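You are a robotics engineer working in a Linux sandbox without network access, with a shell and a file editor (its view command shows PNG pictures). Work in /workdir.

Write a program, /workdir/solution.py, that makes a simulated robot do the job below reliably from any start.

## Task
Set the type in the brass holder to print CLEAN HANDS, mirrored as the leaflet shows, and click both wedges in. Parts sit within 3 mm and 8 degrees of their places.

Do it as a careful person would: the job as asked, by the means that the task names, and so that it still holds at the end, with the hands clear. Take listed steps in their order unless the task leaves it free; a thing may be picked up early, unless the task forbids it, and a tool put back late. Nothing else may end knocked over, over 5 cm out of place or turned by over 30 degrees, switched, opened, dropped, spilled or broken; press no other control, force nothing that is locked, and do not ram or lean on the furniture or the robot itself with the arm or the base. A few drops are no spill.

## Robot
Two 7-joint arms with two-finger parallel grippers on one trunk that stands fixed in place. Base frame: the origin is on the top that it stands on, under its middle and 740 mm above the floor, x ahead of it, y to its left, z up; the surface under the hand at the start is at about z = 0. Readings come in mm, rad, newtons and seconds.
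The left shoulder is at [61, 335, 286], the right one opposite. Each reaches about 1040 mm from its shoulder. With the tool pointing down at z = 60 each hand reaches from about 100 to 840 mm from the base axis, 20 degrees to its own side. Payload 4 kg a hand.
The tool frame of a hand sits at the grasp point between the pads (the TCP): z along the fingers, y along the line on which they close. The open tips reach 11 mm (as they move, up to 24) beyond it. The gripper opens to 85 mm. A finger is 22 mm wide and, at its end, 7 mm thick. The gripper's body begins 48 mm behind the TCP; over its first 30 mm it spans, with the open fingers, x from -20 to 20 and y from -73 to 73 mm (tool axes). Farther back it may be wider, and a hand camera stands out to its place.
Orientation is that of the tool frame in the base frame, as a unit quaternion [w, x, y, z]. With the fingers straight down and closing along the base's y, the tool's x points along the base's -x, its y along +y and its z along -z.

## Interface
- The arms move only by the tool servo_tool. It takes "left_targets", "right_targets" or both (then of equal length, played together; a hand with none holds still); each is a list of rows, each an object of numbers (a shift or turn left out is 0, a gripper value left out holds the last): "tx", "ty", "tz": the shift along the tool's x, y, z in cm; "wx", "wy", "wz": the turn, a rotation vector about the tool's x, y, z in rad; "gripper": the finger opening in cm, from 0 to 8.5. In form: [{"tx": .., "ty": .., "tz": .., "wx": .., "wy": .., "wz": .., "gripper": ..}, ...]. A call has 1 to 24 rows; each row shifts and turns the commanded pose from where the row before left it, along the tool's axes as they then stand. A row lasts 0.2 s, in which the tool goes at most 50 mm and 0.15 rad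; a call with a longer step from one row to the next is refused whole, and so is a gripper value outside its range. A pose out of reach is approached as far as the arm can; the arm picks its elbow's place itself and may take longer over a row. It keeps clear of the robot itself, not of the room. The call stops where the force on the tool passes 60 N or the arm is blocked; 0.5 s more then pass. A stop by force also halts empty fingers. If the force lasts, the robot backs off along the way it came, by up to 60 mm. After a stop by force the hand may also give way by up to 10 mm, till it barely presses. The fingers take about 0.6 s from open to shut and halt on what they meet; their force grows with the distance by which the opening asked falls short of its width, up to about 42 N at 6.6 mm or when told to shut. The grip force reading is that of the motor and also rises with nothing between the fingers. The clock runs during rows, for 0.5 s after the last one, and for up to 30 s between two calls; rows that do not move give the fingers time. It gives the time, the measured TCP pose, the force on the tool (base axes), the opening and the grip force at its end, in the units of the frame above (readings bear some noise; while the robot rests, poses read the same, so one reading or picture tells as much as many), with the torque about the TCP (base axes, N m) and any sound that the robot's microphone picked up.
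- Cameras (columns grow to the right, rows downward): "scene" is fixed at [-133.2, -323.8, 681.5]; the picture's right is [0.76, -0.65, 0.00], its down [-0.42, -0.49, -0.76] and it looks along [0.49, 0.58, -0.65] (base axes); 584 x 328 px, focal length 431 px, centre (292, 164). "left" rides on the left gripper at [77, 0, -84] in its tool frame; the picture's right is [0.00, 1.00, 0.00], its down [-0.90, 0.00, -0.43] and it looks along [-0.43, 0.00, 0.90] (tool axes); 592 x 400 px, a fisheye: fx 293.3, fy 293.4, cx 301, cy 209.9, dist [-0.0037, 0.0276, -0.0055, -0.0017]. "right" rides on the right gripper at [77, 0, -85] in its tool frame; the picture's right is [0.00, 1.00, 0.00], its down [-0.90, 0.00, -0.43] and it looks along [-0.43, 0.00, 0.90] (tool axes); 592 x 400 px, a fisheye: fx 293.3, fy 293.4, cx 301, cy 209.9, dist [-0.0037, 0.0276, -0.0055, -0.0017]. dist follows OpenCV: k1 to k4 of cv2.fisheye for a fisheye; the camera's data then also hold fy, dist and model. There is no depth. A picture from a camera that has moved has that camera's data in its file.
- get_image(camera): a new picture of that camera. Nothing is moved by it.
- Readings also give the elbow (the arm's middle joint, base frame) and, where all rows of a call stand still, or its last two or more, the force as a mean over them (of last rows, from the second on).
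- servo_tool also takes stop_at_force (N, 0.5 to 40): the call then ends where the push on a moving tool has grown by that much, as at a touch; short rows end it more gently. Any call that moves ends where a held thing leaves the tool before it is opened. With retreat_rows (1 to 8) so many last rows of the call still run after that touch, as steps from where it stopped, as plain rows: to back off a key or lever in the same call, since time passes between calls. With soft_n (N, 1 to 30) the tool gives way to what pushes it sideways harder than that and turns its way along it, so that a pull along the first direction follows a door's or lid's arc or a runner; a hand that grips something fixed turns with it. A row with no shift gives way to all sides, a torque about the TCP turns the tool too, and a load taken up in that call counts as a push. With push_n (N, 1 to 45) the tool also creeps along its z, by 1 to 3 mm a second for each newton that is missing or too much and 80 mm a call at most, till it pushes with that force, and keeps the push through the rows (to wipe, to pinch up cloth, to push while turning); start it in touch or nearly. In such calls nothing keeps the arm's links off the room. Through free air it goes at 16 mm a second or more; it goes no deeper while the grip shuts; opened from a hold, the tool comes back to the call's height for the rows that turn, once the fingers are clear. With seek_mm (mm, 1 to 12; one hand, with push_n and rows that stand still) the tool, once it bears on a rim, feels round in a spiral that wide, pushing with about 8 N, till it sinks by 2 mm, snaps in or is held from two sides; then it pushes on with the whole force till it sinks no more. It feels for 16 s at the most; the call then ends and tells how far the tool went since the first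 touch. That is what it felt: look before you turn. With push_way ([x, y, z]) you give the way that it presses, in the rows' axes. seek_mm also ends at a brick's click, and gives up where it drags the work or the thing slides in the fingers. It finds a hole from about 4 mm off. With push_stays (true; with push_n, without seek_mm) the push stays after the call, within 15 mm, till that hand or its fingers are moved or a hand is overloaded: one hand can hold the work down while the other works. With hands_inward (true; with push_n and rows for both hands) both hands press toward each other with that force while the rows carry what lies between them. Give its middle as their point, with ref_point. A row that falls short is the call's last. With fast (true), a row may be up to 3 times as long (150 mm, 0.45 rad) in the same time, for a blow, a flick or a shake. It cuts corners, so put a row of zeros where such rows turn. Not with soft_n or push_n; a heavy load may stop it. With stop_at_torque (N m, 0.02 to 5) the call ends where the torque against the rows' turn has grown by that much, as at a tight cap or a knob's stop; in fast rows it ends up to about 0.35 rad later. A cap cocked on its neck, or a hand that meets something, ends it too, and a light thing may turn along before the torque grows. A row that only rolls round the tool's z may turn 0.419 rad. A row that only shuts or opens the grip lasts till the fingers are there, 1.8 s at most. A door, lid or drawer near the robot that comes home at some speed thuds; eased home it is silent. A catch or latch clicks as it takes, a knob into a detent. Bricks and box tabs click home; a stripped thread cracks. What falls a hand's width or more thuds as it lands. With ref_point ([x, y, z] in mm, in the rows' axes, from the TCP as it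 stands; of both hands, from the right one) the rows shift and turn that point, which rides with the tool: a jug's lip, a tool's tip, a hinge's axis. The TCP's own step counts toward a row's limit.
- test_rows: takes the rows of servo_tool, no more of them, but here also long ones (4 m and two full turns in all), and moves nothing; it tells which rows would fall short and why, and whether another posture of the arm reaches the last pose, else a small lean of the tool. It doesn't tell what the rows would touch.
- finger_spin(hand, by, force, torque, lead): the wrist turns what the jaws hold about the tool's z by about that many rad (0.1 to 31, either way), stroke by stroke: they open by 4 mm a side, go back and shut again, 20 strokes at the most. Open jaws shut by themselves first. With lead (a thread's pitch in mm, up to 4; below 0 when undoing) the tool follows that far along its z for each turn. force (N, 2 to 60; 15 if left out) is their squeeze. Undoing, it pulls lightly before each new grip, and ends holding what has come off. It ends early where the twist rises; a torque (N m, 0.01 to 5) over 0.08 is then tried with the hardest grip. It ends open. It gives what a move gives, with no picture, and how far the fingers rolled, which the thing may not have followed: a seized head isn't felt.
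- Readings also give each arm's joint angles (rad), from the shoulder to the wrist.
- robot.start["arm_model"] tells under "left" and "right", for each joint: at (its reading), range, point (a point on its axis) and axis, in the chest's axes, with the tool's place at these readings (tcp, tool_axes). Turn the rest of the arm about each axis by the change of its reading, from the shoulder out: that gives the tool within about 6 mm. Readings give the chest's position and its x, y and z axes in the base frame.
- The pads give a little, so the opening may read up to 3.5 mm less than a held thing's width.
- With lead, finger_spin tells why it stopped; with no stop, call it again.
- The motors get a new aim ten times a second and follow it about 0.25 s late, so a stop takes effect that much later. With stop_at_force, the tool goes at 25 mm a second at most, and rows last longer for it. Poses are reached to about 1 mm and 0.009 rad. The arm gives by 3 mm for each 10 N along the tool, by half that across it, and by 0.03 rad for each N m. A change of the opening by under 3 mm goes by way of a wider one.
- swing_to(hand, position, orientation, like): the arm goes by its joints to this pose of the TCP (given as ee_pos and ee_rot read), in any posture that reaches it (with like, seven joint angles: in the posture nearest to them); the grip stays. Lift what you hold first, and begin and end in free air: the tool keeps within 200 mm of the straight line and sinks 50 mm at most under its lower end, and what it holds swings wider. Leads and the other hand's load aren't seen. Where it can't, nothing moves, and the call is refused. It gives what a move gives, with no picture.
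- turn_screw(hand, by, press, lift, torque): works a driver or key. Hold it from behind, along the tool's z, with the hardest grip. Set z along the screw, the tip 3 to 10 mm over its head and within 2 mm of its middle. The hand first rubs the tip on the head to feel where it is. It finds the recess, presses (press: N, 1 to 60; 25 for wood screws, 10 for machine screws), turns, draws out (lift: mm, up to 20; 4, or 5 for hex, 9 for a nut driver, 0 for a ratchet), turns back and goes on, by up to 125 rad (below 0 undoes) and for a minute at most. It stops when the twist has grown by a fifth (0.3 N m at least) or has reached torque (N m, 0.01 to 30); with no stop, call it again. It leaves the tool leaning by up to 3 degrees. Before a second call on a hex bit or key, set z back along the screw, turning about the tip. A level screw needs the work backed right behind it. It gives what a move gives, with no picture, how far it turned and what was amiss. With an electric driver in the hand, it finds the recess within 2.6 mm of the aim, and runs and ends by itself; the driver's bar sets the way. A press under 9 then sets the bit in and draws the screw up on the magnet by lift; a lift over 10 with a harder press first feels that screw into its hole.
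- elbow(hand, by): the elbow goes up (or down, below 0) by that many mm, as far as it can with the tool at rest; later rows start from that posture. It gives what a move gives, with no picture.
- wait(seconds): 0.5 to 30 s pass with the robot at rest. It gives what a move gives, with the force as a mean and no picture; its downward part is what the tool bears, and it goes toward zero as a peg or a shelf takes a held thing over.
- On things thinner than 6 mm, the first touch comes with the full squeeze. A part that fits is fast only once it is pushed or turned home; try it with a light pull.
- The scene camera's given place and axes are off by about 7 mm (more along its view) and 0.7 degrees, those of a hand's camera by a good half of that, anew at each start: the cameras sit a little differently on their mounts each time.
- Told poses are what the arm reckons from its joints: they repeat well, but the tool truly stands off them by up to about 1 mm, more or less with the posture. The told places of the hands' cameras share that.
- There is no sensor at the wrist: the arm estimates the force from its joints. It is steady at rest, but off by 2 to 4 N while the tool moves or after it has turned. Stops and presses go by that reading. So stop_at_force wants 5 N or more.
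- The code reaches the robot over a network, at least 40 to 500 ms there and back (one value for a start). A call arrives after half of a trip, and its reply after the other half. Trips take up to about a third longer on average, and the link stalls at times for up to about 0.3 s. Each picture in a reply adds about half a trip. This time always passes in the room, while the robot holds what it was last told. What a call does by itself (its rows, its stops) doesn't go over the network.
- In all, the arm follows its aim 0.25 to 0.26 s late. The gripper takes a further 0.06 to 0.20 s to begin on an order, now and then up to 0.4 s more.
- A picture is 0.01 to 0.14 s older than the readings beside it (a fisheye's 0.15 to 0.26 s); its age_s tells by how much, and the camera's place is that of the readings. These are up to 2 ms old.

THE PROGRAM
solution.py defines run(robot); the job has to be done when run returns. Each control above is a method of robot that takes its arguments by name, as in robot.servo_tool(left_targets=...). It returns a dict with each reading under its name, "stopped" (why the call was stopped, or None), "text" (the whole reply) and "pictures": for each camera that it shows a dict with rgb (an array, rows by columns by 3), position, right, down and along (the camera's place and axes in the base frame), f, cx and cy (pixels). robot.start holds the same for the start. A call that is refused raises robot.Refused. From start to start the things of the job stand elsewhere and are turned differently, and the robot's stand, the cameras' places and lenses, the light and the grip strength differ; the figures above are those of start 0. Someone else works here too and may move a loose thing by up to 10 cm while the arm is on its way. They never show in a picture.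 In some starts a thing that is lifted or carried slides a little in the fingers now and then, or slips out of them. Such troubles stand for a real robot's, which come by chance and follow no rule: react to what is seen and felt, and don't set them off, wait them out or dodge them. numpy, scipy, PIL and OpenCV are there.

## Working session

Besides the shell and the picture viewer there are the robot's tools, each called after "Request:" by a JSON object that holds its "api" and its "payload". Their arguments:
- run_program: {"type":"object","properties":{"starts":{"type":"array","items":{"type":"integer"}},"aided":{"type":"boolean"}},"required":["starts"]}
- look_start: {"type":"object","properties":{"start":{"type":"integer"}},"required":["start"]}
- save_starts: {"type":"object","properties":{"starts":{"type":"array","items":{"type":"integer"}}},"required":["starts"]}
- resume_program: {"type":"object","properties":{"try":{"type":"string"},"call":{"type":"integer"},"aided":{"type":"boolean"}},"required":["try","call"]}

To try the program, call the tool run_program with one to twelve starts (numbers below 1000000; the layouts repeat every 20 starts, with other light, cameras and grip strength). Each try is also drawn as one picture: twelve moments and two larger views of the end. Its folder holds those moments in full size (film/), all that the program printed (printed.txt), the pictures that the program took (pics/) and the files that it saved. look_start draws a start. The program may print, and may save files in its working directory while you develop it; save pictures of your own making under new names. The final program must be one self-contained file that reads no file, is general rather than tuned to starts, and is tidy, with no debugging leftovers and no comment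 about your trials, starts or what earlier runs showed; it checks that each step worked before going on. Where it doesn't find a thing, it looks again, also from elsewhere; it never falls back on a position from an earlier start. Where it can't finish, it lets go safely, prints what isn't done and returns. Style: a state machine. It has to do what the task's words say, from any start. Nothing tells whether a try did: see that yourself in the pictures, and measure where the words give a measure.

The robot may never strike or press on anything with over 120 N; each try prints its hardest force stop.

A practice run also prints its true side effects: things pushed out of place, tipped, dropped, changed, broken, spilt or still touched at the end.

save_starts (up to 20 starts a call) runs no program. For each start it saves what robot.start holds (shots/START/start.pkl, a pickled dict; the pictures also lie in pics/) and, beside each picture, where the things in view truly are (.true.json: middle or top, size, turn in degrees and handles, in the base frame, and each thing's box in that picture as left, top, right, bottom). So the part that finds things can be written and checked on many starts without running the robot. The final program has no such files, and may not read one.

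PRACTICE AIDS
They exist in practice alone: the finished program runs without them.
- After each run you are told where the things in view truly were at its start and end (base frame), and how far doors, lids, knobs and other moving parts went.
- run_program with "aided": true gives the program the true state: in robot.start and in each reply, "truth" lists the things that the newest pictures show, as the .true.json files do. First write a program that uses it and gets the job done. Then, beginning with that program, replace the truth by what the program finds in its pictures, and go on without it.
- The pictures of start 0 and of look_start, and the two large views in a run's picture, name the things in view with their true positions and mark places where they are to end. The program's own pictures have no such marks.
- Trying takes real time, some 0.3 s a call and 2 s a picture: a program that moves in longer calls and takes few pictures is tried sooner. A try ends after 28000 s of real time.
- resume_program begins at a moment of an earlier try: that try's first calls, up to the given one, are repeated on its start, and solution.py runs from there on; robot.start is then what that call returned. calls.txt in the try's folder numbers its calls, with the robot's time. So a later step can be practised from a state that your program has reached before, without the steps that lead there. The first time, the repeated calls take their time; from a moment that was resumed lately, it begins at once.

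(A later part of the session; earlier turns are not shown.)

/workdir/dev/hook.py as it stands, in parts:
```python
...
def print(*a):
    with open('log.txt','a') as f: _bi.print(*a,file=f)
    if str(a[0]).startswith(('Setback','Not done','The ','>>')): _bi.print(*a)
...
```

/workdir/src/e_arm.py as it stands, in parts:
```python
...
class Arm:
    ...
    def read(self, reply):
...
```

Request:
{"api": "run_program", "payload": {"starts": [46,47,48,49,50,51]}}

```text
start 46: the program ran to its end; ended at 527 s after 488 calls; force stops 0; side effects: none; picture: runs/035_start46/film.png
truly, at the start (base frame, mm): heart type block middle [222.0, 51.0, 18.0], turned -141.0 degrees; letter n type block middle [496.0, -166.0, 18.0], turned -91.0 degrees; letter a type block middle [339.0, 316.0, 18.0], turned 162.0 degrees; letter e type block middle [477.0, 85.0, 18.0], turned 158.0 degrees; letter l type block middle [238.0, 102.0, 18.0], turned 130.0 degrees; letter c type block middle [368.0, -59.0, 18.0], turned -50.0 degrees; letter s type block middle [474.0, 31.0, 18.0], turned 159.0 degrees; letter d type block middle [391.0, 36.0, 18.0], turned -90.0 degrees; letter n type block middle [466.0, -77.0, 18.0], turned 142.0 degrees; letter a type block middle [413.0, 170.0, 18.0], turned -160.0 degrees; letter h type block middle [364.0, -218.0, 18.0], turned 81.0 degrees; heart type block middle [227.0, -27.0, 18.0], turned 64.0 degrees; locking wedge middle [458.0, -118.0, 16.0], turned 102.0 degrees; locking wedge middle [398.0, 285.0, 16.0], turned 88.0 degrees; letter y type block middle [398.0, -96.0, 18.0], turned -87.0 degrees; stamp leaflet middle [645.0, 47.0, 133.0], turned -90.0 degrees
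truly, at the end (base frame, mm): heart type block middle [324.0, 81.0, 24.0], turned -90.0 degrees; letter n type block middle [284.0, 49.0, 24.0], turned -90.0 degrees; letter a type block middle [284.0, 33.0, 24.0], turned -90.0 degrees; letter e type block middle [324.0, 33.0, 24.0], turned -90.0 degrees; letter l type block middle [324.0, 17.0, 24.0], turned -90.0 degrees; letter c type block middle [324.0, 1.0, 24.0], turned -90.0 degrees; letter s type block middle [284.0, 81.0, 24.0], turned 90.0 degrees; letter d type block middle [284.0, 65.0, 24.0], turned -90.0 degrees; letter n type block middle [324.0, 65.0, 24.0], turned 90.0 degrees; letter a type block middle [324.0, 49.0, 24.0], turned -90.0 degrees; letter h type block middle [284.0, 17.0, 24.0], turned 90.0 degrees; heart type block middle [284.0, 1.0, 24.0], turned -90.0 degrees; locking wedge middle [324.0, -14.0, 22.0], turned 90.0 degrees; locking wedge middle [284.0, -14.0, 22.0], turned 90.0 degrees; letter t type block middle [341.0, 164.0, 18.0], turned -90.0 degrees; letter y type block middle [398.0, -96.0, 18.0], turned -87.0 degrees
The type is set and both wedges have clicked in.

start 47: the program ran to its end; ended at 635 s after 540 calls; force stops 0; side effects: none; picture: runs/035_start47/film.png
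truly, at the start (base frame, mm): heart type block middle [373.0, -147.0, 18.0], turned 70.0 degrees; letter n type block middle [196.0, -182.0, 18.0], turned -132.0 degrees; letter a type block middle [147.0, 183.0, 18.0], turned -31.0 degrees; letter e type block middle [372.0, 8.0, 18.0], turned -151.0 degrees; letter l type block middle [175.0, 292.0, 18.0], turned -76.0 degrees; letter c type block middle [386.0, 342.0, 18.0], turned -93.0 degrees; letter s type block middle [202.0, -109.0, 18.0], turned 140.0 degrees; letter d type block middle [316.0, 140.0, 18.0], turned -15.0 degrees; letter n type block middle [194.0, -58.0, 18.0], turned 157.0 degrees; letter a type block middle [315.0, -186.0, 18.0], turned -127.0 degrees; letter h type block middle [377.0, -196.0, 18.0], turned 85.0 degrees; heart type block middle [172.0, 78.0, 18.0], turned 100.0 degrees; locking wedge middle [410.0, 94.0, 16.0], turned -31.0 degrees; locking wedge middle [185.0, 177.0, 16.0], turned -118.0 degrees; stamp leaflet middle [598.0, 88.0, 133.0], turned -90.0 degrees; green work mat middle [309.0, 84.0, 3.0], turned -90.0 degrees
truly, at the end (base frame, mm): heart type block middle [234.0, 51.0, 24.0], turned -91.0 degrees; letter n type block middle [234.0, 99.0, 24.0], turned -90.0 degrees; letter a type block middle [274.0, 99.0, 24.0], turned -90.0 degrees; letter e type block middle [274.0, 83.0, 24.0], turned -90.0 degrees; letter l type block middle [274.0, 67.0, 24.0], turned -90.0 degrees; letter c type block middle [274.0, 51.0, 24.0], turned -90.0 degrees; letter s type block middle [234.0, 131.0, 24.0], turned 90.0 degrees; letter d type block middle [234.0, 115.0, 24.0], turned -90.0 degrees; letter n type block middle [274.0, 115.0, 24.0], turned 90.0 degrees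; letter a type block middle [234.0, 83.0, 24.0], turned -90.0 degrees; letter h type block middle [234.0, 67.0, 24.0], turned 89.0 degrees; heart type block middle [274.0, 131.0, 24.0], turned -90.0 degrees; locking wedge middle [234.0, 36.0, 22.0], turned -91.0 degrees; locking wedge middle [274.0, 36.0, 22.0], turned -90.0 degrees; letter t type block middle [291.0, 214.0, 18.0], turned -90.0 degrees; green work mat middle [309.0, 84.0, 3.0], turned -90.0 degrees
The type is set and both wedges have clicked in.

start 48: the program ran to its end; ended at 713 s after 554 calls; force stops 0; side effects: none; picture: runs/035_start48/film.png
truly, at the start (base frame, mm): heart type block middle [451.0, -91.0, 18.0], turned 178.0 degrees; letter n type block middle [368.0, -103.0, 18.0], turned -109.0 degrees; letter a type block middle [483.0, 160.0, 18.0], turned -166.0 degrees; letter e type block middle [254.0, 356.0, 18.0], turned -108.0 degrees; letter l type block middle [453.0, 233.0, 18.0], turned 162.0 degrees; letter c type block middle [223.0, 134.0, 18.0], turned 37.0 degrees; letter s type block middle [212.0, 39.0, 18.0], turned -124.0 degrees; letter d type block middle [298.0, 368.0, 18.0], turned 176.0 degrees; letter n type block middle [416.0, 157.0, 18.0], turned 37.0 degrees; letter a type block middle [285.0, -198.0, 18.0], turned -108.0 degrees; letter h type block middle [500.0, 118.0, 18.0], turned -121.0 degrees; heart type block middle [217.0, 211.0, 18.0], turned -20.0 degrees; locking wedge middle [244.0, -43.0, 16.0], turned -149.0 degrees; locking wedge middle [362.0, 164.0, 16.0], turned 4.0 degrees; letter y type block middle [398.0, -46.0, 18.0], turned -87.0 degrees; letter t type block middle [341.0, 214.0, 18.0], turned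 -90.0 degrees
truly, at the end (base frame, mm): heart type block middle [284.0, 51.0, 24.0], turned -90.0 degrees; letter n type block middle [284.0, 99.0, 24.0], turned -90.0 degrees; letter a type block middle [324.0, 99.0, 24.0], turned -90.0 degrees; letter e type block middle [324.0, 83.0, 24.0], turned -90.0 degrees; letter l type block middle [324.0, 67.0, 24.0], turned -90.0 degrees; letter c type block middle [324.0, 51.0, 24.0], turned -89.0 degrees; letter s type block middle [284.0, 131.0, 24.0], turned -90.0 degrees; letter d type block middle [284.0, 115.0, 24.0], turned -90.0 degrees; letter n type block middle [324.0, 115.0, 24.0], turned 90.0 degrees; letter a type block middle [284.0, 83.0, 24.0], turned -90.0 degrees; letter h type block middle [284.0, 67.0, 24.0], turned -90.0 degrees; heart type block middle [324.0, 131.0, 24.0], turned -90.0 degrees; locking wedge middle [284.0, 36.0, 22.0], turned -91.0 degrees; locking wedge middle [324.0, 36.0, 22.0], turned -89.0 degrees; letter t type block middle [341.0, 214.0, 18.0], turned -90.0 degrees; green work mat middle [359.0, 84.0, 3.0], turned -90.0 degrees
The type is set and both wedges have clicked in.

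start 49: the program ran to its end; ended at 712 s after 642 calls; force stops 0; side effects: none; picture: runs/035_start49/film.png
truly, at the start (base frame, mm): heart type block middle [479.0, -67.0, 18.0], turned 8.0 degrees; letter n type block middle [171.0, 39.0, 8.0], turned 13.0 degrees; letter a type block middle [301.0, 182.0, 18.0], turned 66.0 degrees; letter e type block middle [193.0, -13.0, 18.0], turned -57.0 degrees; letter l type block middle [407.0, 277.0, 18.0], turned -171.0 degrees; letter c type block middle [195.0, 211.0, 18.0], turned 14.0 degrees; letter s type block middle [288.0, 120.0, 18.0], turned 126.0 degrees; letter d type block middle [337.0, -143.0, 18.0], turned -178.0 degrees; letter n type block middle [443.0, 36.0, 18.0], turned -74.0 degrees; letter a type block middle [472.0, -167.0, 18.0], turned -39.0 degrees; letter h type block middle [203.0, -254.0, 18.0], turned 27.0 degrees; heart type block middle [173.0, -125.0, 8.0], turned -141.0 degrees; locking wedge middle [349.0, 275.0, 16.0], turned 155.0 degrees; locking wedge middle [380.0, 218.0, 16.0], turned -17.0 degrees; letter y type block middle [398.0, -146.0, 18.0], turned -87.0 degrees; green work mat middle [359.0, -16.0, 3.0], turned -90.0 degrees
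truly, at the end (base frame, mm): heart type block middle [324.0, 31.0, 24.0], turned -90.0 degrees; letter n type block middle [284.0, -1.0, 24.0], turned 90.0 degrees; letter a type block middle [324.0, -1.0, 24.0], turned -90.0 degrees; letter e type block middle [324.0, -17.0, 24.0], turned -90.0 degrees; letter l type block middle [324.0, -34.0, 24.0], turned -90.0 degrees; letter c type block middle [324.0, -50.0, 24.0], turned -90.0 degrees; letter s type block middle [284.0, 31.0, 24.0], turned 90.0 degrees; letter d type block middle [284.0, 15.0, 24.0], turned -90.0 degrees; letter n type block middle [324.0, 15.0, 24.0], turned -90.0 degrees; letter a type block middle [284.0, -17.0, 24.0], turned -90.0 degrees; letter h type block middle [284.0, -33.0, 24.0], turned 90.0 degrees; heart type block middle [284.0, -50.0, 24.0], turned -90.0 degrees; locking wedge middle [284.0, -64.0, 22.0], turned 90.0 degrees; locking wedge middle [324.0, -64.0, 22.0], turned -90.0 degrees; letter y type block middle [398.0, -146.0, 18.0], turned -87.0 degrees; letter t type block middle [341.0, 114.0, 18.0], turned -90.0 degrees
The type is set and both wedges have clicked in.

start 50: the program ran to its end; ended at 1007 s after 761 calls; force stops 0; side effects: none; picture: runs/035_start50/film.png
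truly, at the start (base frame, mm): heart type block middle [388.0, 46.0, 18.0], turned 104.0 degrees; letter n type block middle [454.0, -35.0, 18.0], turned 2.0 degrees; letter a type block middle [368.0, 232.0, 18.0], turned 38.0 degrees; letter e type block middle [413.0, 123.0, 18.0], turned -20.0 degrees; letter l type block middle [377.0, -81.0, 18.0], turned 111.0 degrees; letter c type block middle [247.0, 246.0, 18.0], turned 121.0 degrees; letter s type block middle [122.0, 70.0, 8.0], turned 179.0 degrees; letter d type block middle [424.0, 202.0, 18.0], turned 100.0 degrees; letter n type block middle [123.0, -212.0, 8.0], turned -103.0 degrees; letter a type block middle [195.0, -218.0, 18.0], turned 31.0 degrees; letter h type block middle [423.0, -177.0, 18.0], turned 138.0 degrees; heart type block middle [174.0, -78.0, 18.0], turned -88.0 degrees; locking wedge middle [209.0, 206.0, 16.0], turned 46.0 degrees; locking wedge middle [337.0, 296.0, 16.0], turned 174.0 degrees; stamp leaflet middle [595.0, -13.0, 133.0], turned -92.0 degrees; letter y type block middle [348.0, -146.0, 18.0], turned -87.0 degrees
truly, at the end (base frame, mm): heart type block middle [274.0, 31.0, 24.0], turned -90.0 degrees; letter n type block middle [274.0, 15.0, 24.0], turned -90.0 degrees; letter a type block middle [234.0, -17.0, 24.0], turned -90.0 degrees; letter e type block middle [274.0, -17.0, 24.0], turned -90.0 degrees; letter l type block middle [274.0, -33.0, 24.0], turned -90.0 degrees; letter c type block middle [274.0, -49.0, 24.0], turned -90.0 degrees; letter s type block middle [234.0, 31.0, 24.0], turned 90.0 degrees; letter d type block middle [234.0, 15.0, 24.0], turned -90.0 degrees; letter n type block middle [234.0, -1.0, 24.0], turned 90.0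 degrees; letter a type block middle [274.0, -1.0, 24.0], turned -90.0 degrees; letter h type block middle [234.0, -33.0, 24.0], turned 90.0 degrees; heart type block middle [234.0, -49.0, 24.0], turned -90.0 degrees; locking wedge middle [274.0, -64.0, 22.0], turned -90.0 degrees; locking wedge middle [234.0, -64.0, 22.0], turned 90.0 degrees; letter y type block middle [348.0, -146.0, 18.0], turned -87.0 degrees; letter t type block middle [291.0, 114.0, 18.0], turned -90.0 degrees
Setback: the part slipped out
Setback: the part slipped out
The type is set and both wedges have clicked in.

start 51: the program ran to its end; ended at 798 s after 687 calls; force stops 0; side effects: none; picture: runs/035_start51/film.png
truly, at the start (base frame, mm): heart type block middle [284.0, -101.0, 18.0], turned -146.0 degrees; letter n type block middle [405.0, -46.0, 18.0], turned -88.0 degrees; letter a type block middle [497.0, -69.0, 18.0], turned 121.0 degrees; letter e type block middle [458.0, 185.0, 18.0], turned 5.0 degrees; letter l type block middle [330.0, 132.0, 18.0], turned 158.0 degrees; letter c type block middle [304.0, 270.0, 18.0], turned -159.0 degrees; letter s type block middle [243.0, -189.0, 18.0], turned -89.0 degrees; letter d type block middle [439.0, 70.0, 18.0], turned 120.0 degrees; letter n type block middle [469.0, -111.0, 18.0], turned -82.0 degrees; letter a type block middle [237.0, 142.0, 18.0], turned 153.0 degrees; letter h type block middle [502.0, 84.0, 18.0], turned -145.0 degrees; heart type block middle [392.0, 128.0, 18.0], turned 23.0 degrees; locking wedge middle [216.0, 98.0, 16.0], turned -166.0 degrees; locking wedge middle [224.0, -81.0, 16.0], turned -77.0 degrees; letter y type block middle [398.0, -96.0, 18.0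], turned -87.0 degrees; letter t type block middle [341.0, 164.0, 18.0], turned -90.0 degrees
truly, at the end (base frame, mm): heart type block middle [284.0, 0.0, 24.0], turned -90.0 degrees; letter n type block middle [324.0, 65.0, 24.0], turned -90.0 degrees; letter a type block middle [284.0, 33.0, 24.0], turned -90.0 degrees; letter e type block middle [324.0, 33.0, 24.0], turned -90.0 degrees; letter l type block middle [324.0, 16.0, 24.0], turned -90.0 degrees; letter c type block middle [324.0, 0.0, 24.0], turned -90.0 degrees; letter s type block middle [284.0, 81.0, 24.0], turned -90.0 degrees; letter d type block middle [284.0, 65.0, 24.0], turned -90.0 degrees; letter n type block middle [284.0, 49.0, 24.0], turned -90.0 degrees; letter a type block middle [324.0, 49.0, 24.0], turned -90.0 degrees; letter h type block middle [284.0, 17.0, 24.0], turned -90.0 degrees; heart type block middle [324.0, 81.0, 24.0], turned -90.0 degrees; locking wedge middle [324.0, -14.0, 22.0], turned 90.0 degrees; locking wedge middle [284.0, -14.0, 22.0], turned -90.0 degrees; letter t type block middle [341.0, 164.0, 18.0], turned -90.0 degrees; letter y type block middle [398.0, -96.0, 18.0], turned -87.0 degrees
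Setback: the part slipped out
Setback: the part slipped out
The type is set and both wedges have clicked in.
```

Request:
{"api": "run_program", "payload": {"starts": [52,53,54,58,62,64]}}

```text
start 52: the program ran to its end; ended at 845 s after 579 calls; force stops 0; side effects: none; picture: runs/036_start52/film.png
truly, at the start (base frame, mm): heart type block middle [140.0, -38.0, 18.0], turned 40.0 degrees; letter n type block middle [433.0, 32.0, 18.0], turned -1.0 degrees; letter a type block middle [280.0, 290.0, 18.0], turned -3.0 degrees; letter e type block middle [385.0, 146.0, 18.0], turned -75.0 degrees; letter l type block middle [347.0, 81.0, 18.0], turned -94.0 degrees; letter c type block middle [367.0, 288.0, 18.0], turned 156.0 degrees; letter s type block middle [197.0, -301.0, 18.0], turned 104.0 degrees; letter d type block middle [427.0, -17.0, 18.0], turned 121.0 degrees; letter n type block middle [264.0, -309.0, 18.0], turned -105.0 degrees; letter a type block middle [337.0, -95.0, 18.0], turned -18.0 degrees; letter h type block middle [388.0, -186.0, 18.0], turned -163.0 degrees; heart type block middle [424.0, 196.0, 18.0], turned -32.0 degrees; locking wedge middle [228.0, 181.0, 16.0], turned -19.0 degrees; locking wedge middle [288.0, 217.0, 16.0], turned -27.0 degrees; letter y type block middle [348.0, -146.0, 18.0], turned -87.0 degrees; letter t type block middle [291.0, 114.0, 18.0], turned -90.0 degrees
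truly, at the end (base frame, mm): heart type block middle [274.0, 31.0, 24.0], turned -90.0 degrees; letter n type block middle [274.0, 15.0, 24.0], turned -90.0 degrees; letter a type block middle [234.0, -17.0, 24.0], turned -90.0 degrees; letter e type block middle [274.0, -17.0, 24.0], turned -90.0 degrees; letter l type block middle [274.0, -33.0, 24.0], turned -90.0 degrees; letter c type block middle [274.0, -49.0, 24.0], turned -90.0 degrees; letter s type block middle [234.0, 31.0, 24.0], turned 90.0 degrees; letter d type block middle [234.0, 15.0, 24.0], turned -90.0 degrees; letter n type block middle [234.0, -1.0, 24.0], turned -90.0 degrees; letter a type block middle [274.0, -1.0, 24.0], turned -90.0 degrees; letter h type block middle [234.0, -33.0, 24.0], turned -90.0 degrees; heart type block middle [234.0, -49.0, 24.0], turned -90.0 degrees; locking wedge middle [274.0, -64.0, 22.0], turned -90.0 degrees; locking wedge middle [234.0, -64.0, 22.0], turned -90.0 degrees; letter y type block middle [348.0, -146.0, 18.0], turned -87.0 degrees; letter t type block middle [291.0, 114.0, 18.0], turned -90.0 degrees
The type is set and both wedges have clicked in.

start 53: the program ran to its end; ended at 755 s after 573 calls; force stops 0; side effects: none; picture: runs/036_start53/film.png
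truly, at the start (base frame, mm): heart type block middle [414.0, 124.0, 18.0], turned 160.0 degrees; letter n type block middle [258.0, -141.0, 18.0], turned -62.0 degrees; letter a type block middle [203.0, 242.0, 18.0], turned -25.0 degrees; letter e type block middle [217.0, 187.0, 18.0], turned 31.0 degrees; letter l type block middle [401.0, 202.0, 18.0], turned 64.0 degrees; letter c type block middle [456.0, 114.0, 18.0], turned 13.0 degrees; letter s type block middle [427.0, -104.0, 18.0], turned -118.0 degrees; letter d type block middle [236.0, 391.0, 18.0], turned -35.0 degrees; letter n type block middle [487.0, 153.0, 18.0], turned -145.0 degrees; letter a type block middle [216.0, 122.0, 18.0], turned 51.0 degrees; letter h type block middle [220.0, -25.0, 18.0], turned -109.0 degrees; heart type block middle [277.0, 429.0, 18.0], turned -109.0 degrees; locking wedge middle [444.0, 197.0, 16.0], turned 16.0 degrees; locking wedge middle [457.0, 7.0, 16.0], turned 95.0 degrees; letter y type block middle [398.0, 4.0, 18.0], turned -87.0 degrees; brass type holder middle [304.0, 134.0, 14.0], turned -90.0 degrees
truly, at the end (base frame, mm): heart type block middle [324.0, 181.0, 24.0], turned -90.0 degrees; letter n type block middle [284.0, 149.0, 24.0], turned -90.0 degrees; letter a type block middle [284.0, 133.0, 24.0], turned -90.0 degrees; letter e type block middle [324.0, 133.0, 24.0], turned -90.0 degrees; letter l type block middle [324.0, 117.0, 24.0], turned -90.0 degrees; letter c type block middle [324.0, 101.0, 24.0], turned -90.0 degrees; letter s type block middle [284.0, 181.0, 24.0], turned -90.0 degrees; letter d type block middle [284.0, 165.0, 24.0], turned -90.0 degrees; letter n type block middle [324.0, 165.0, 24.0], turned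 -90.0 degrees; letter a type block middle [324.0, 149.0, 24.0], turned -90.0 degrees; letter h type block middle [284.0, 117.0, 24.0], turned -90.0 degrees; heart type block middle [284.0, 101.0, 24.0], turned -90.0 degrees; locking wedge middle [324.0, 86.0, 22.0], turned 90.0 degrees; locking wedge middle [284.0, 86.0, 22.0], turned 90.0 degrees; letter t type block middle [341.0, 264.0, 18.0], turned -90.0 degrees; brass type holder middle [304.0, 135.0, 14.0], turned -90.0 degrees
Setback: stopped in row 8 (left hand): the force on the tool changed by as much as was asked; the commanded pose now lies on the row's line, as far along as the tool got
The type is set and both wedges have clicked in.

start 54: the program ran to its end; ended at 787 s after 599 calls; force stops 0; side effects: none; picture: runs/036_start54/film.png
truly, at the start (base frame, mm): heart type block middle [379.0, -92.0, 18.0], turned -179.0 degrees; letter n type block middle [320.0, 224.0, 18.0], turned -34.0 degrees; letter a type block middle [390.0, 33.0, 18.0], turned -103.0 degrees; letter e type block middle [148.0, 28.0, 18.0], turned -63.0 degrees; letter l type block middle [144.0, -73.0, 18.0], turned 80.0 degrees; letter c type block middle [424.0, -37.0, 18.0], turned 167.0 degrees; letter s type block middle [124.0, -205.0, 9.0], turned -59.0 degrees; letter d type block middle [338.0, 113.0, 18.0], turned 130.0 degrees; letter n type block middle [323.0, -29.0, 18.0], turned -10.0 degrees; letter a type block middle [218.0, -218.0, 18.0], turned 21.0 degrees; letter h type block middle [435.0, 152.0, 18.0], turned -149.0 degrees; heart type block middle [411.0, 96.0, 18.0], turned 95.0 degrees; locking wedge middle [342.0, 275.0, 16.0], turned 53.0 degrees; locking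 wedge middle [182.0, 133.0, 16.0], turned -5.0 degrees; stamp leaflet middle [589.0, 34.0, 133.0], turned -90.0 degrees; letter t type block middle [291.0, 164.0, 18.0], turned -90.0 degrees
truly, at the end (base frame, mm): heart type block middle [234.0, 0.0, 24.0], turned -90.0 degrees; letter n type block middle [234.0, 49.0, 24.0], turned -90.0 degrees; letter a type block middle [274.0, 49.0, 24.0], turned -90.0 degrees; letter e type block middle [274.0, 33.0, 24.0], turned -90.0 degrees; letter l type block middle [274.0, 17.0, 24.0], turned -90.0 degrees; letter c type block middle [274.0, 1.0, 24.0], turned -90.0 degrees; letter s type block middle [234.0, 81.0, 24.0], turned -90.0 degrees; letter d type block middle [234.0, 65.0, 24.0], turned -90.0 degrees; letter n type block middle [274.0, 65.0, 24.0], turned -90.0 degrees; letter a type block middle [234.0, 33.0, 24.0], turned -90.0 degrees; letter h type block middle [234.0, 16.0, 24.0], turned 90.0 degrees; heart type block middle [274.0, 81.0, 24.0], turned -90.0 degrees; locking wedge middle [234.0, -14.0, 22.0], turned 90.0 degrees; locking wedge middle [274.0, -14.0, 22.0], turned -90.0 degrees; letter t type block middle [291.0, 164.0, 18.0], turned -90.0 degrees; letter y type block middle [348.0, -96.0, 18.0], turned -87.0 degrees
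The type is set and both wedges have clicked in.

start 58: the program ran to its end; ended at 652 s after 581 calls; force stops 0; side effects: none; picture: runs/036_start58/film.png
truly, at the start (base frame, mm): heart type block middle [219.0, -29.0, 18.0], turned 27.0 degrees; letter n type block middle [397.0, 53.0, 18.0], turned 72.0 degrees; letter a type block middle [195.0, 22.0, 18.0], turned -9.0 degrees; letter e type block middle [192.0, 61.0, 18.0], turned -31.0 degrees; letter l type block middle [283.0, 256.0, 18.0], turned -102.0 degrees; letter c type block middle [244.0, 150.0, 18.0], turned 6.0 degrees; letter s type block middle [315.0, -330.0, 18.0], turned 174.0 degrees; letter d type block middle [400.0, 225.0, 18.0], turned 4.0 degrees; letter n type block middle [463.0, 53.0, 18.0], turned -28.0 degrees; letter a type block middle [255.0, 99.0, 18.0], turned -15.0 degrees; letter h type block middle [441.0, -151.0, 18.0], turned 6.0 degrees; heart type block middle [425.0, 171.0, 18.0], turned -34.0 degrees; locking wedge middle [347.0, 164.0, 16.0], turned 46.0 degrees; locking wedge middle [257.0, -269.0, 16.0], turned -177.0 degrees; letter t type block middle [341.0, 114.0, 18.0], turned -90.0 degrees; letter y type block middle [398.0, -146.0, 18.0], turned -87.0 degrees
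truly, at the end (base frame, mm): heart type block middle [324.0, 31.0, 24.0], turned -90.0 degrees; letter n type block middle [324.0, 15.0, 24.0], turned 90.0 degrees; letter a type block middle [284.0, -17.0, 24.0], turned -90.0 degrees; letter e type block middle [324.0, -17.0, 24.0], turned -90.0 degrees; letter l type block middle [324.0, -33.0, 24.0], turned -90.0 degrees; letter c type block middle [324.0, -49.0, 24.0], turned -90.0 degrees; letter s type block middle [284.0, 31.0, 24.0], turned 90.0 degrees; letter d type block middle [284.0, 15.0, 24.0], turned -90.0 degrees; letter n type block middle [284.0, -1.0, 24.0], turned -90.0 degrees; letter a type block middle [324.0, -1.0, 24.0], turned -90.0 degrees; letter h type block middle [284.0, -33.0, 24.0], turned 90.0 degrees; heart type block middle [284.0, -49.0, 24.0], turned -90.0 degrees; locking wedge middle [324.0, -64.0, 22.0], turned 90.0 degrees; locking wedge middle [284.0, -64.0, 22.0], turned -89.0 degrees; letter y type block middle [398.0, -146.0, 18.0], turned -87.0 degrees; letter t type block middle [341.0, 114.0, 18.0], turned -90.0 degrees
The type is set and both wedges have clicked in.

start 62: the program ran to its end; ended at 704 s after 520 calls; force stops 0; side effects: none; picture: runs/036_start62/film.png
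truly, at the start (base frame, mm): heart type block middle [462.0, -27.0, 18.0], turned -133.0 degrees; letter n type block middle [446.0, -78.0, 18.0], turned 157.0 degrees; letter a type block middle [425.0, 111.0, 18.0], turned 89.0 degrees; letter e type block middle [404.0, 356.0, 18.0], turned 53.0 degrees; letter l type block middle [396.0, 49.0, 18.0], turned -50.0 degrees; letter c type block middle [471.0, 315.0, 18.0], turned 51.0 degrees; letter s type block middle [457.0, -158.0, 18.0], turned -12.0 degrees; letter d type block middle [417.0, 10.0, 18.0], turned -23.0 degrees; letter n type block middle [437.0, 188.0, 18.0], turned -175.0 degrees; letter a type block middle [239.0, -182.0, 18.0], turned 69.0 degrees; letter h type block middle [208.0, 159.0, 18.0], turned -69.0 degrees; heart type block middle [206.0, 30.0, 18.0], turned 168.0 degrees; locking wedge middle [201.0, 124.0, 16.0], turned -131.0 degrees; locking wedge middle [357.0, -57.0, 16.0], turned -146.0 degrees; letter y type block middle [398.0, -46.0, 18.0], turned -87.0 degrees; letter t type block middle [341.0, 214.0, 18.0], turned -90.0 degrees
truly, at the end (base frame, mm): heart type block middle [284.0, 51.0, 24.0], turned -90.0 degrees; letter n type block middle [284.0, 99.0, 24.0], turned -90.0 degrees; letter a type block middle [324.0, 99.0, 24.0], turned -90.0 degrees; letter e type block middle [324.0, 83.0, 24.0], turned -90.0 degrees; letter l type block middle [324.0, 67.0, 24.0], turned -90.0 degrees; letter c type block middle [324.0, 51.0, 24.0], turned -90.0 degrees; letter s type block middle [284.0, 131.0, 24.0], turned 90.0 degrees; letter d type block middle [284.0, 115.0, 24.0], turned -90.0 degrees; letter n type block middle [324.0, 115.0, 24.0], turned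 90.0 degrees; letter a type block middle [284.0, 83.0, 24.0], turned -90.0 degrees; letter h type block middle [284.0, 67.0, 24.0], turned 90.0 degrees; heart type block middle [324.0, 131.0, 24.0], turned -90.0 degrees; locking wedge middle [284.0, 36.0, 22.0], turned -90.0 degrees; locking wedge middle [324.0, 36.0, 22.0], turned -90.0 degrees; letter t type block middle [341.0, 214.0, 18.0], turned -90.0 degrees; green work mat middle [359.0, 84.0, 3.0], turned -90.0 degrees
Setback: the part slipped out
The type is set and both wedges have clicked in.

start 64: the program ran to its end; ended at 951 s after 659 calls; force stops 0; side effects: none; picture: runs/036_start64/film.png
truly, at the start (base frame, mm): heart type block middle [163.0, -151.0, 18.0], turned 21.0 degrees; letter n type block middle [338.0, 276.0, 18.0], turned -66.0 degrees; letter a type block middle [246.0, 291.0, 18.0], turned 53.0 degrees; letter e type block middle [153.0, 18.0, 18.0], turned 20.0 degrees; letter l type block middle [269.0, -49.0, 18.0], turned -71.0 degrees; letter c type block middle [252.0, 203.0, 18.0], turned 180.0 degrees; letter s type block middle [213.0, 197.0, 18.0], turned 140.0 degrees; letter d type block middle [192.0, 275.0, 18.0], turned -53.0 degrees; letter n type block middle [443.0, 166.0, 18.0], turned 180.0 degrees; letter a type block middle [177.0, 69.0, 18.0], turned -79.0 degrees; letter h type block middle [422.0, 105.0, 18.0], turned -128.0 degrees; heart type block middle [117.0, 111.0, 8.0], turned 68.0 degrees; locking wedge middle [325.0, 409.0, 16.0], turned -14.0 degrees; locking wedge middle [326.0, 29.0, 16.0], turned -61.0 degrees; letter y type block middle [348.0, -46.0, 18.0], turned -87.0 degrees; green work mat middle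 [309.0, 84.0, 3.0], turned -90.0 degrees
truly, at the end (base frame, mm): heart type block middle [274.0, 131.0, 24.0], turned -90.0 degrees; letter n type block middle [234.0, 99.0, 24.0], turned -90.0 degrees; letter a type block middle [234.0, 83.0, 24.0], turned -90.0 degrees; letter e type block middle [274.0, 83.0, 24.0], turned -90.0 degrees; letter l type block middle [274.0, 67.0, 24.0], turned -90.0 degrees; letter c type block middle [274.0, 51.0, 24.0], turned -90.0 degrees; letter s type block middle [234.0, 131.0, 24.0], turned 90.0 degrees; letter d type block middle [234.0, 115.0, 24.0], turned -90.0 degrees; letter n type block middle [274.0, 115.0, 24.0], turned 90.0 degrees; letter a type block middle [274.0, 99.0, 24.0], turned -90.0 degrees; letter h type block middle [234.0, 67.0, 24.0], turned -90.0 degrees; heart type block middle [234.0, 50.0, 24.0], turned -90.0 degrees; locking wedge middle [234.0, 36.0, 22.0], turned -90.0 degrees; locking wedge middle [274.0, 36.0, 22.0], turned -90.0 degrees; letter t type block middle [291.0, 214.0, 18.0], turned -90.0 degrees; green work mat middle [309.0, 84.0, 3.0], turned -90.0 degrees
The type is set and both wedges have clicked in.
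```

```bash
cd /workdir && md5sum solution.py runs/036_start64/solution.py runs/035_start46/solution.py; ls runs/036_start53 | tr '\n' ' '; ls runs/036_start53/pics | tail -3; grep -n -i -B2 -A2 "stopped" runs/036_start53/calls.txt | cut -c1-200 | head -30; tail -3 runs/036_start53/calls.txt | cut -c1-200; python3 - <<'E'
import glob,cv2,numpy as np
ims=[]
for d in sorted(glob.glob('runs/03[56]_*')):
    f=sorted(p for p in glob.glob(d+'/pics/*.png') if 'scene' not in p)[-1]
    im=cv2.imread(f)[0:300,126:476].copy(); im=np.clip(im*1.25,0,255).astype(np.uint8)
    cv2.putText(im,d[-7:],(5,290),0,.6,(255,255,255),2); ims.append(im)
cv2.imwrite('pics/final12.png',np.vstack([np.hstack(ims[i:i+4]) for i in (0,4,8)]))
E
```

```text
b50e4590536daeb664ba637916792b41  solution.py
b50e4590536daeb664ba637916792b41  runs/036_start64/solution.py
b50e4590536daeb664ba637916792b41  runs/035_start46/solution.py
calls.txt film film.png pics printed.txt solution.py 611_left.png
616_left.json
616_left.png
571 753.0 s servo_tool
572 753.3 s test_rows
573 754.7 s servo_tool
```

View /workdir/pics/final12.png

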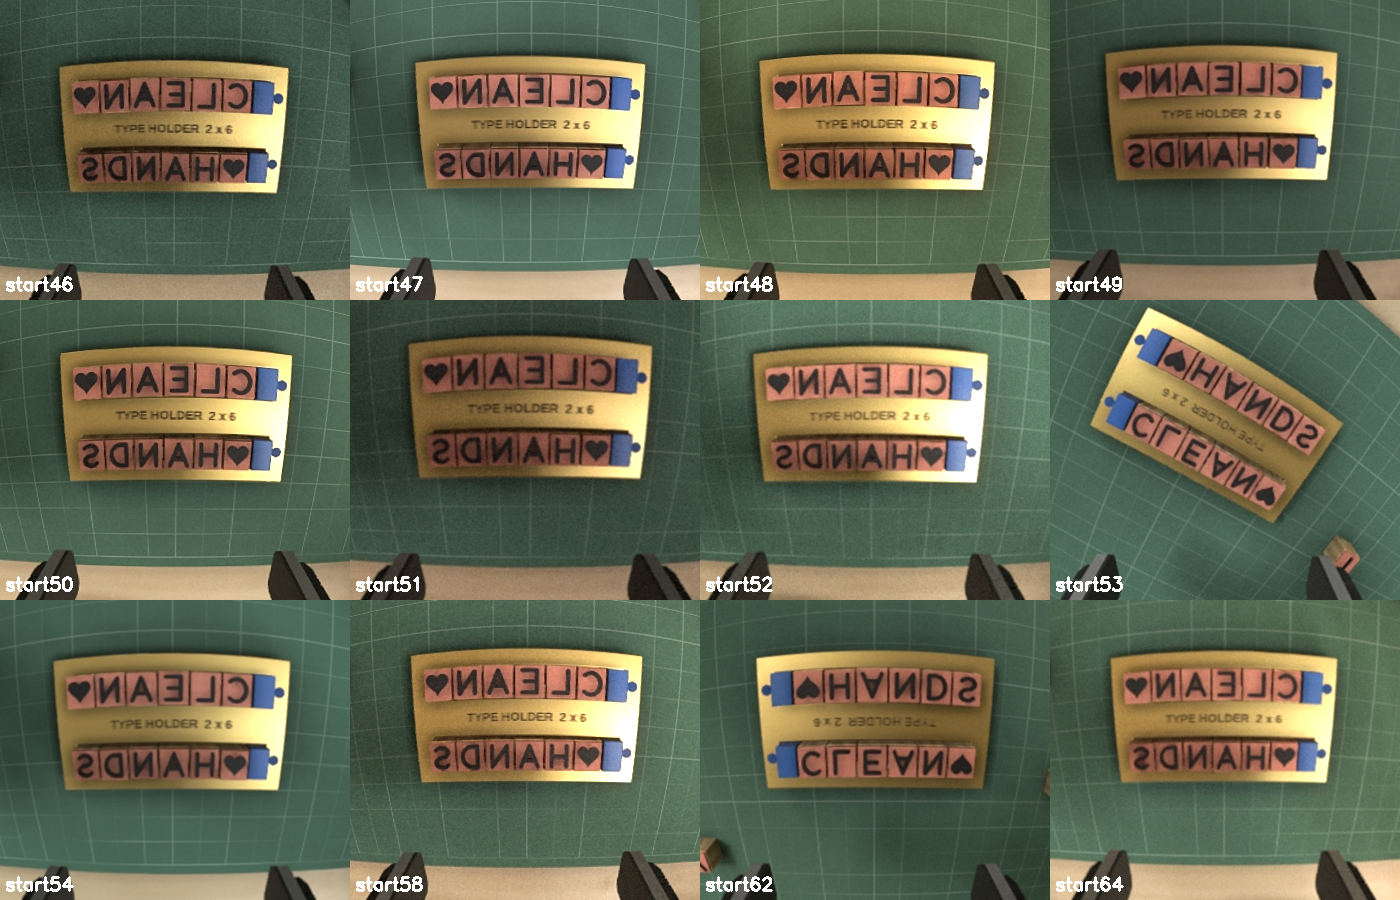

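```bash
cd /workdir && grep -n -B7 -A5 "wait" runs/036_start53/calls.txt | cut -d: -f2- | cut -c1-60 | tr '\n' '|'; python3 - <<'E'
import glob,cv2,numpy as np
L=open('runs/036_start53/calls.txt').read().split('\n')
w=[i for i,l in enumerate(L) if 'wait' in l][0]
k=sum('get_image' in l for l in L[:w])
fs=sorted(p for p in glob.glob('runs/036_start53/pics/*.png') if '/000_' not in p); print('\n',k,len(fs),sum('get_image' in l for l in L))
cv2.imwrite('pics/touch53.png',np.hstack([cv2.imread(f)[:,96:496] for f in fs[k-1:k+2]]))
E
```

```text
531-531 700.8 s test_rows|532-532 702.8 s servo_tool|533-533 703.1 s get_image|534-534 704.6 s servo_tool|535-535 706.1 s servo_tool|536-536 707.5 s servo_tool|537-537 709.8 s servo_tool|538 711.6 s wait|539-539 713.5 s servo_tool|540-540 713.8 s test_rows|541-541 715.0 s servo_tool|542-542 715.2 s get_image|543-543 716.8 s servo_tool|
 81 86 86
```

View /workdir/pics/touch53.png

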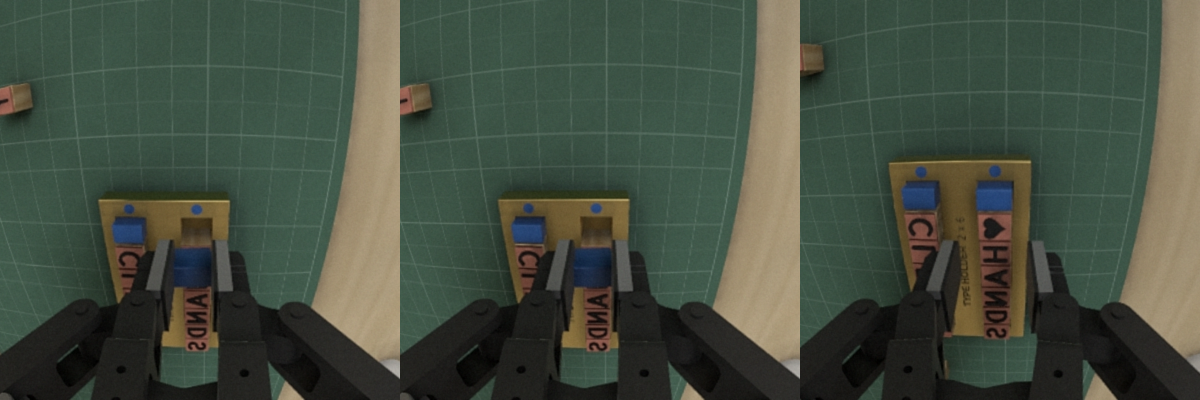

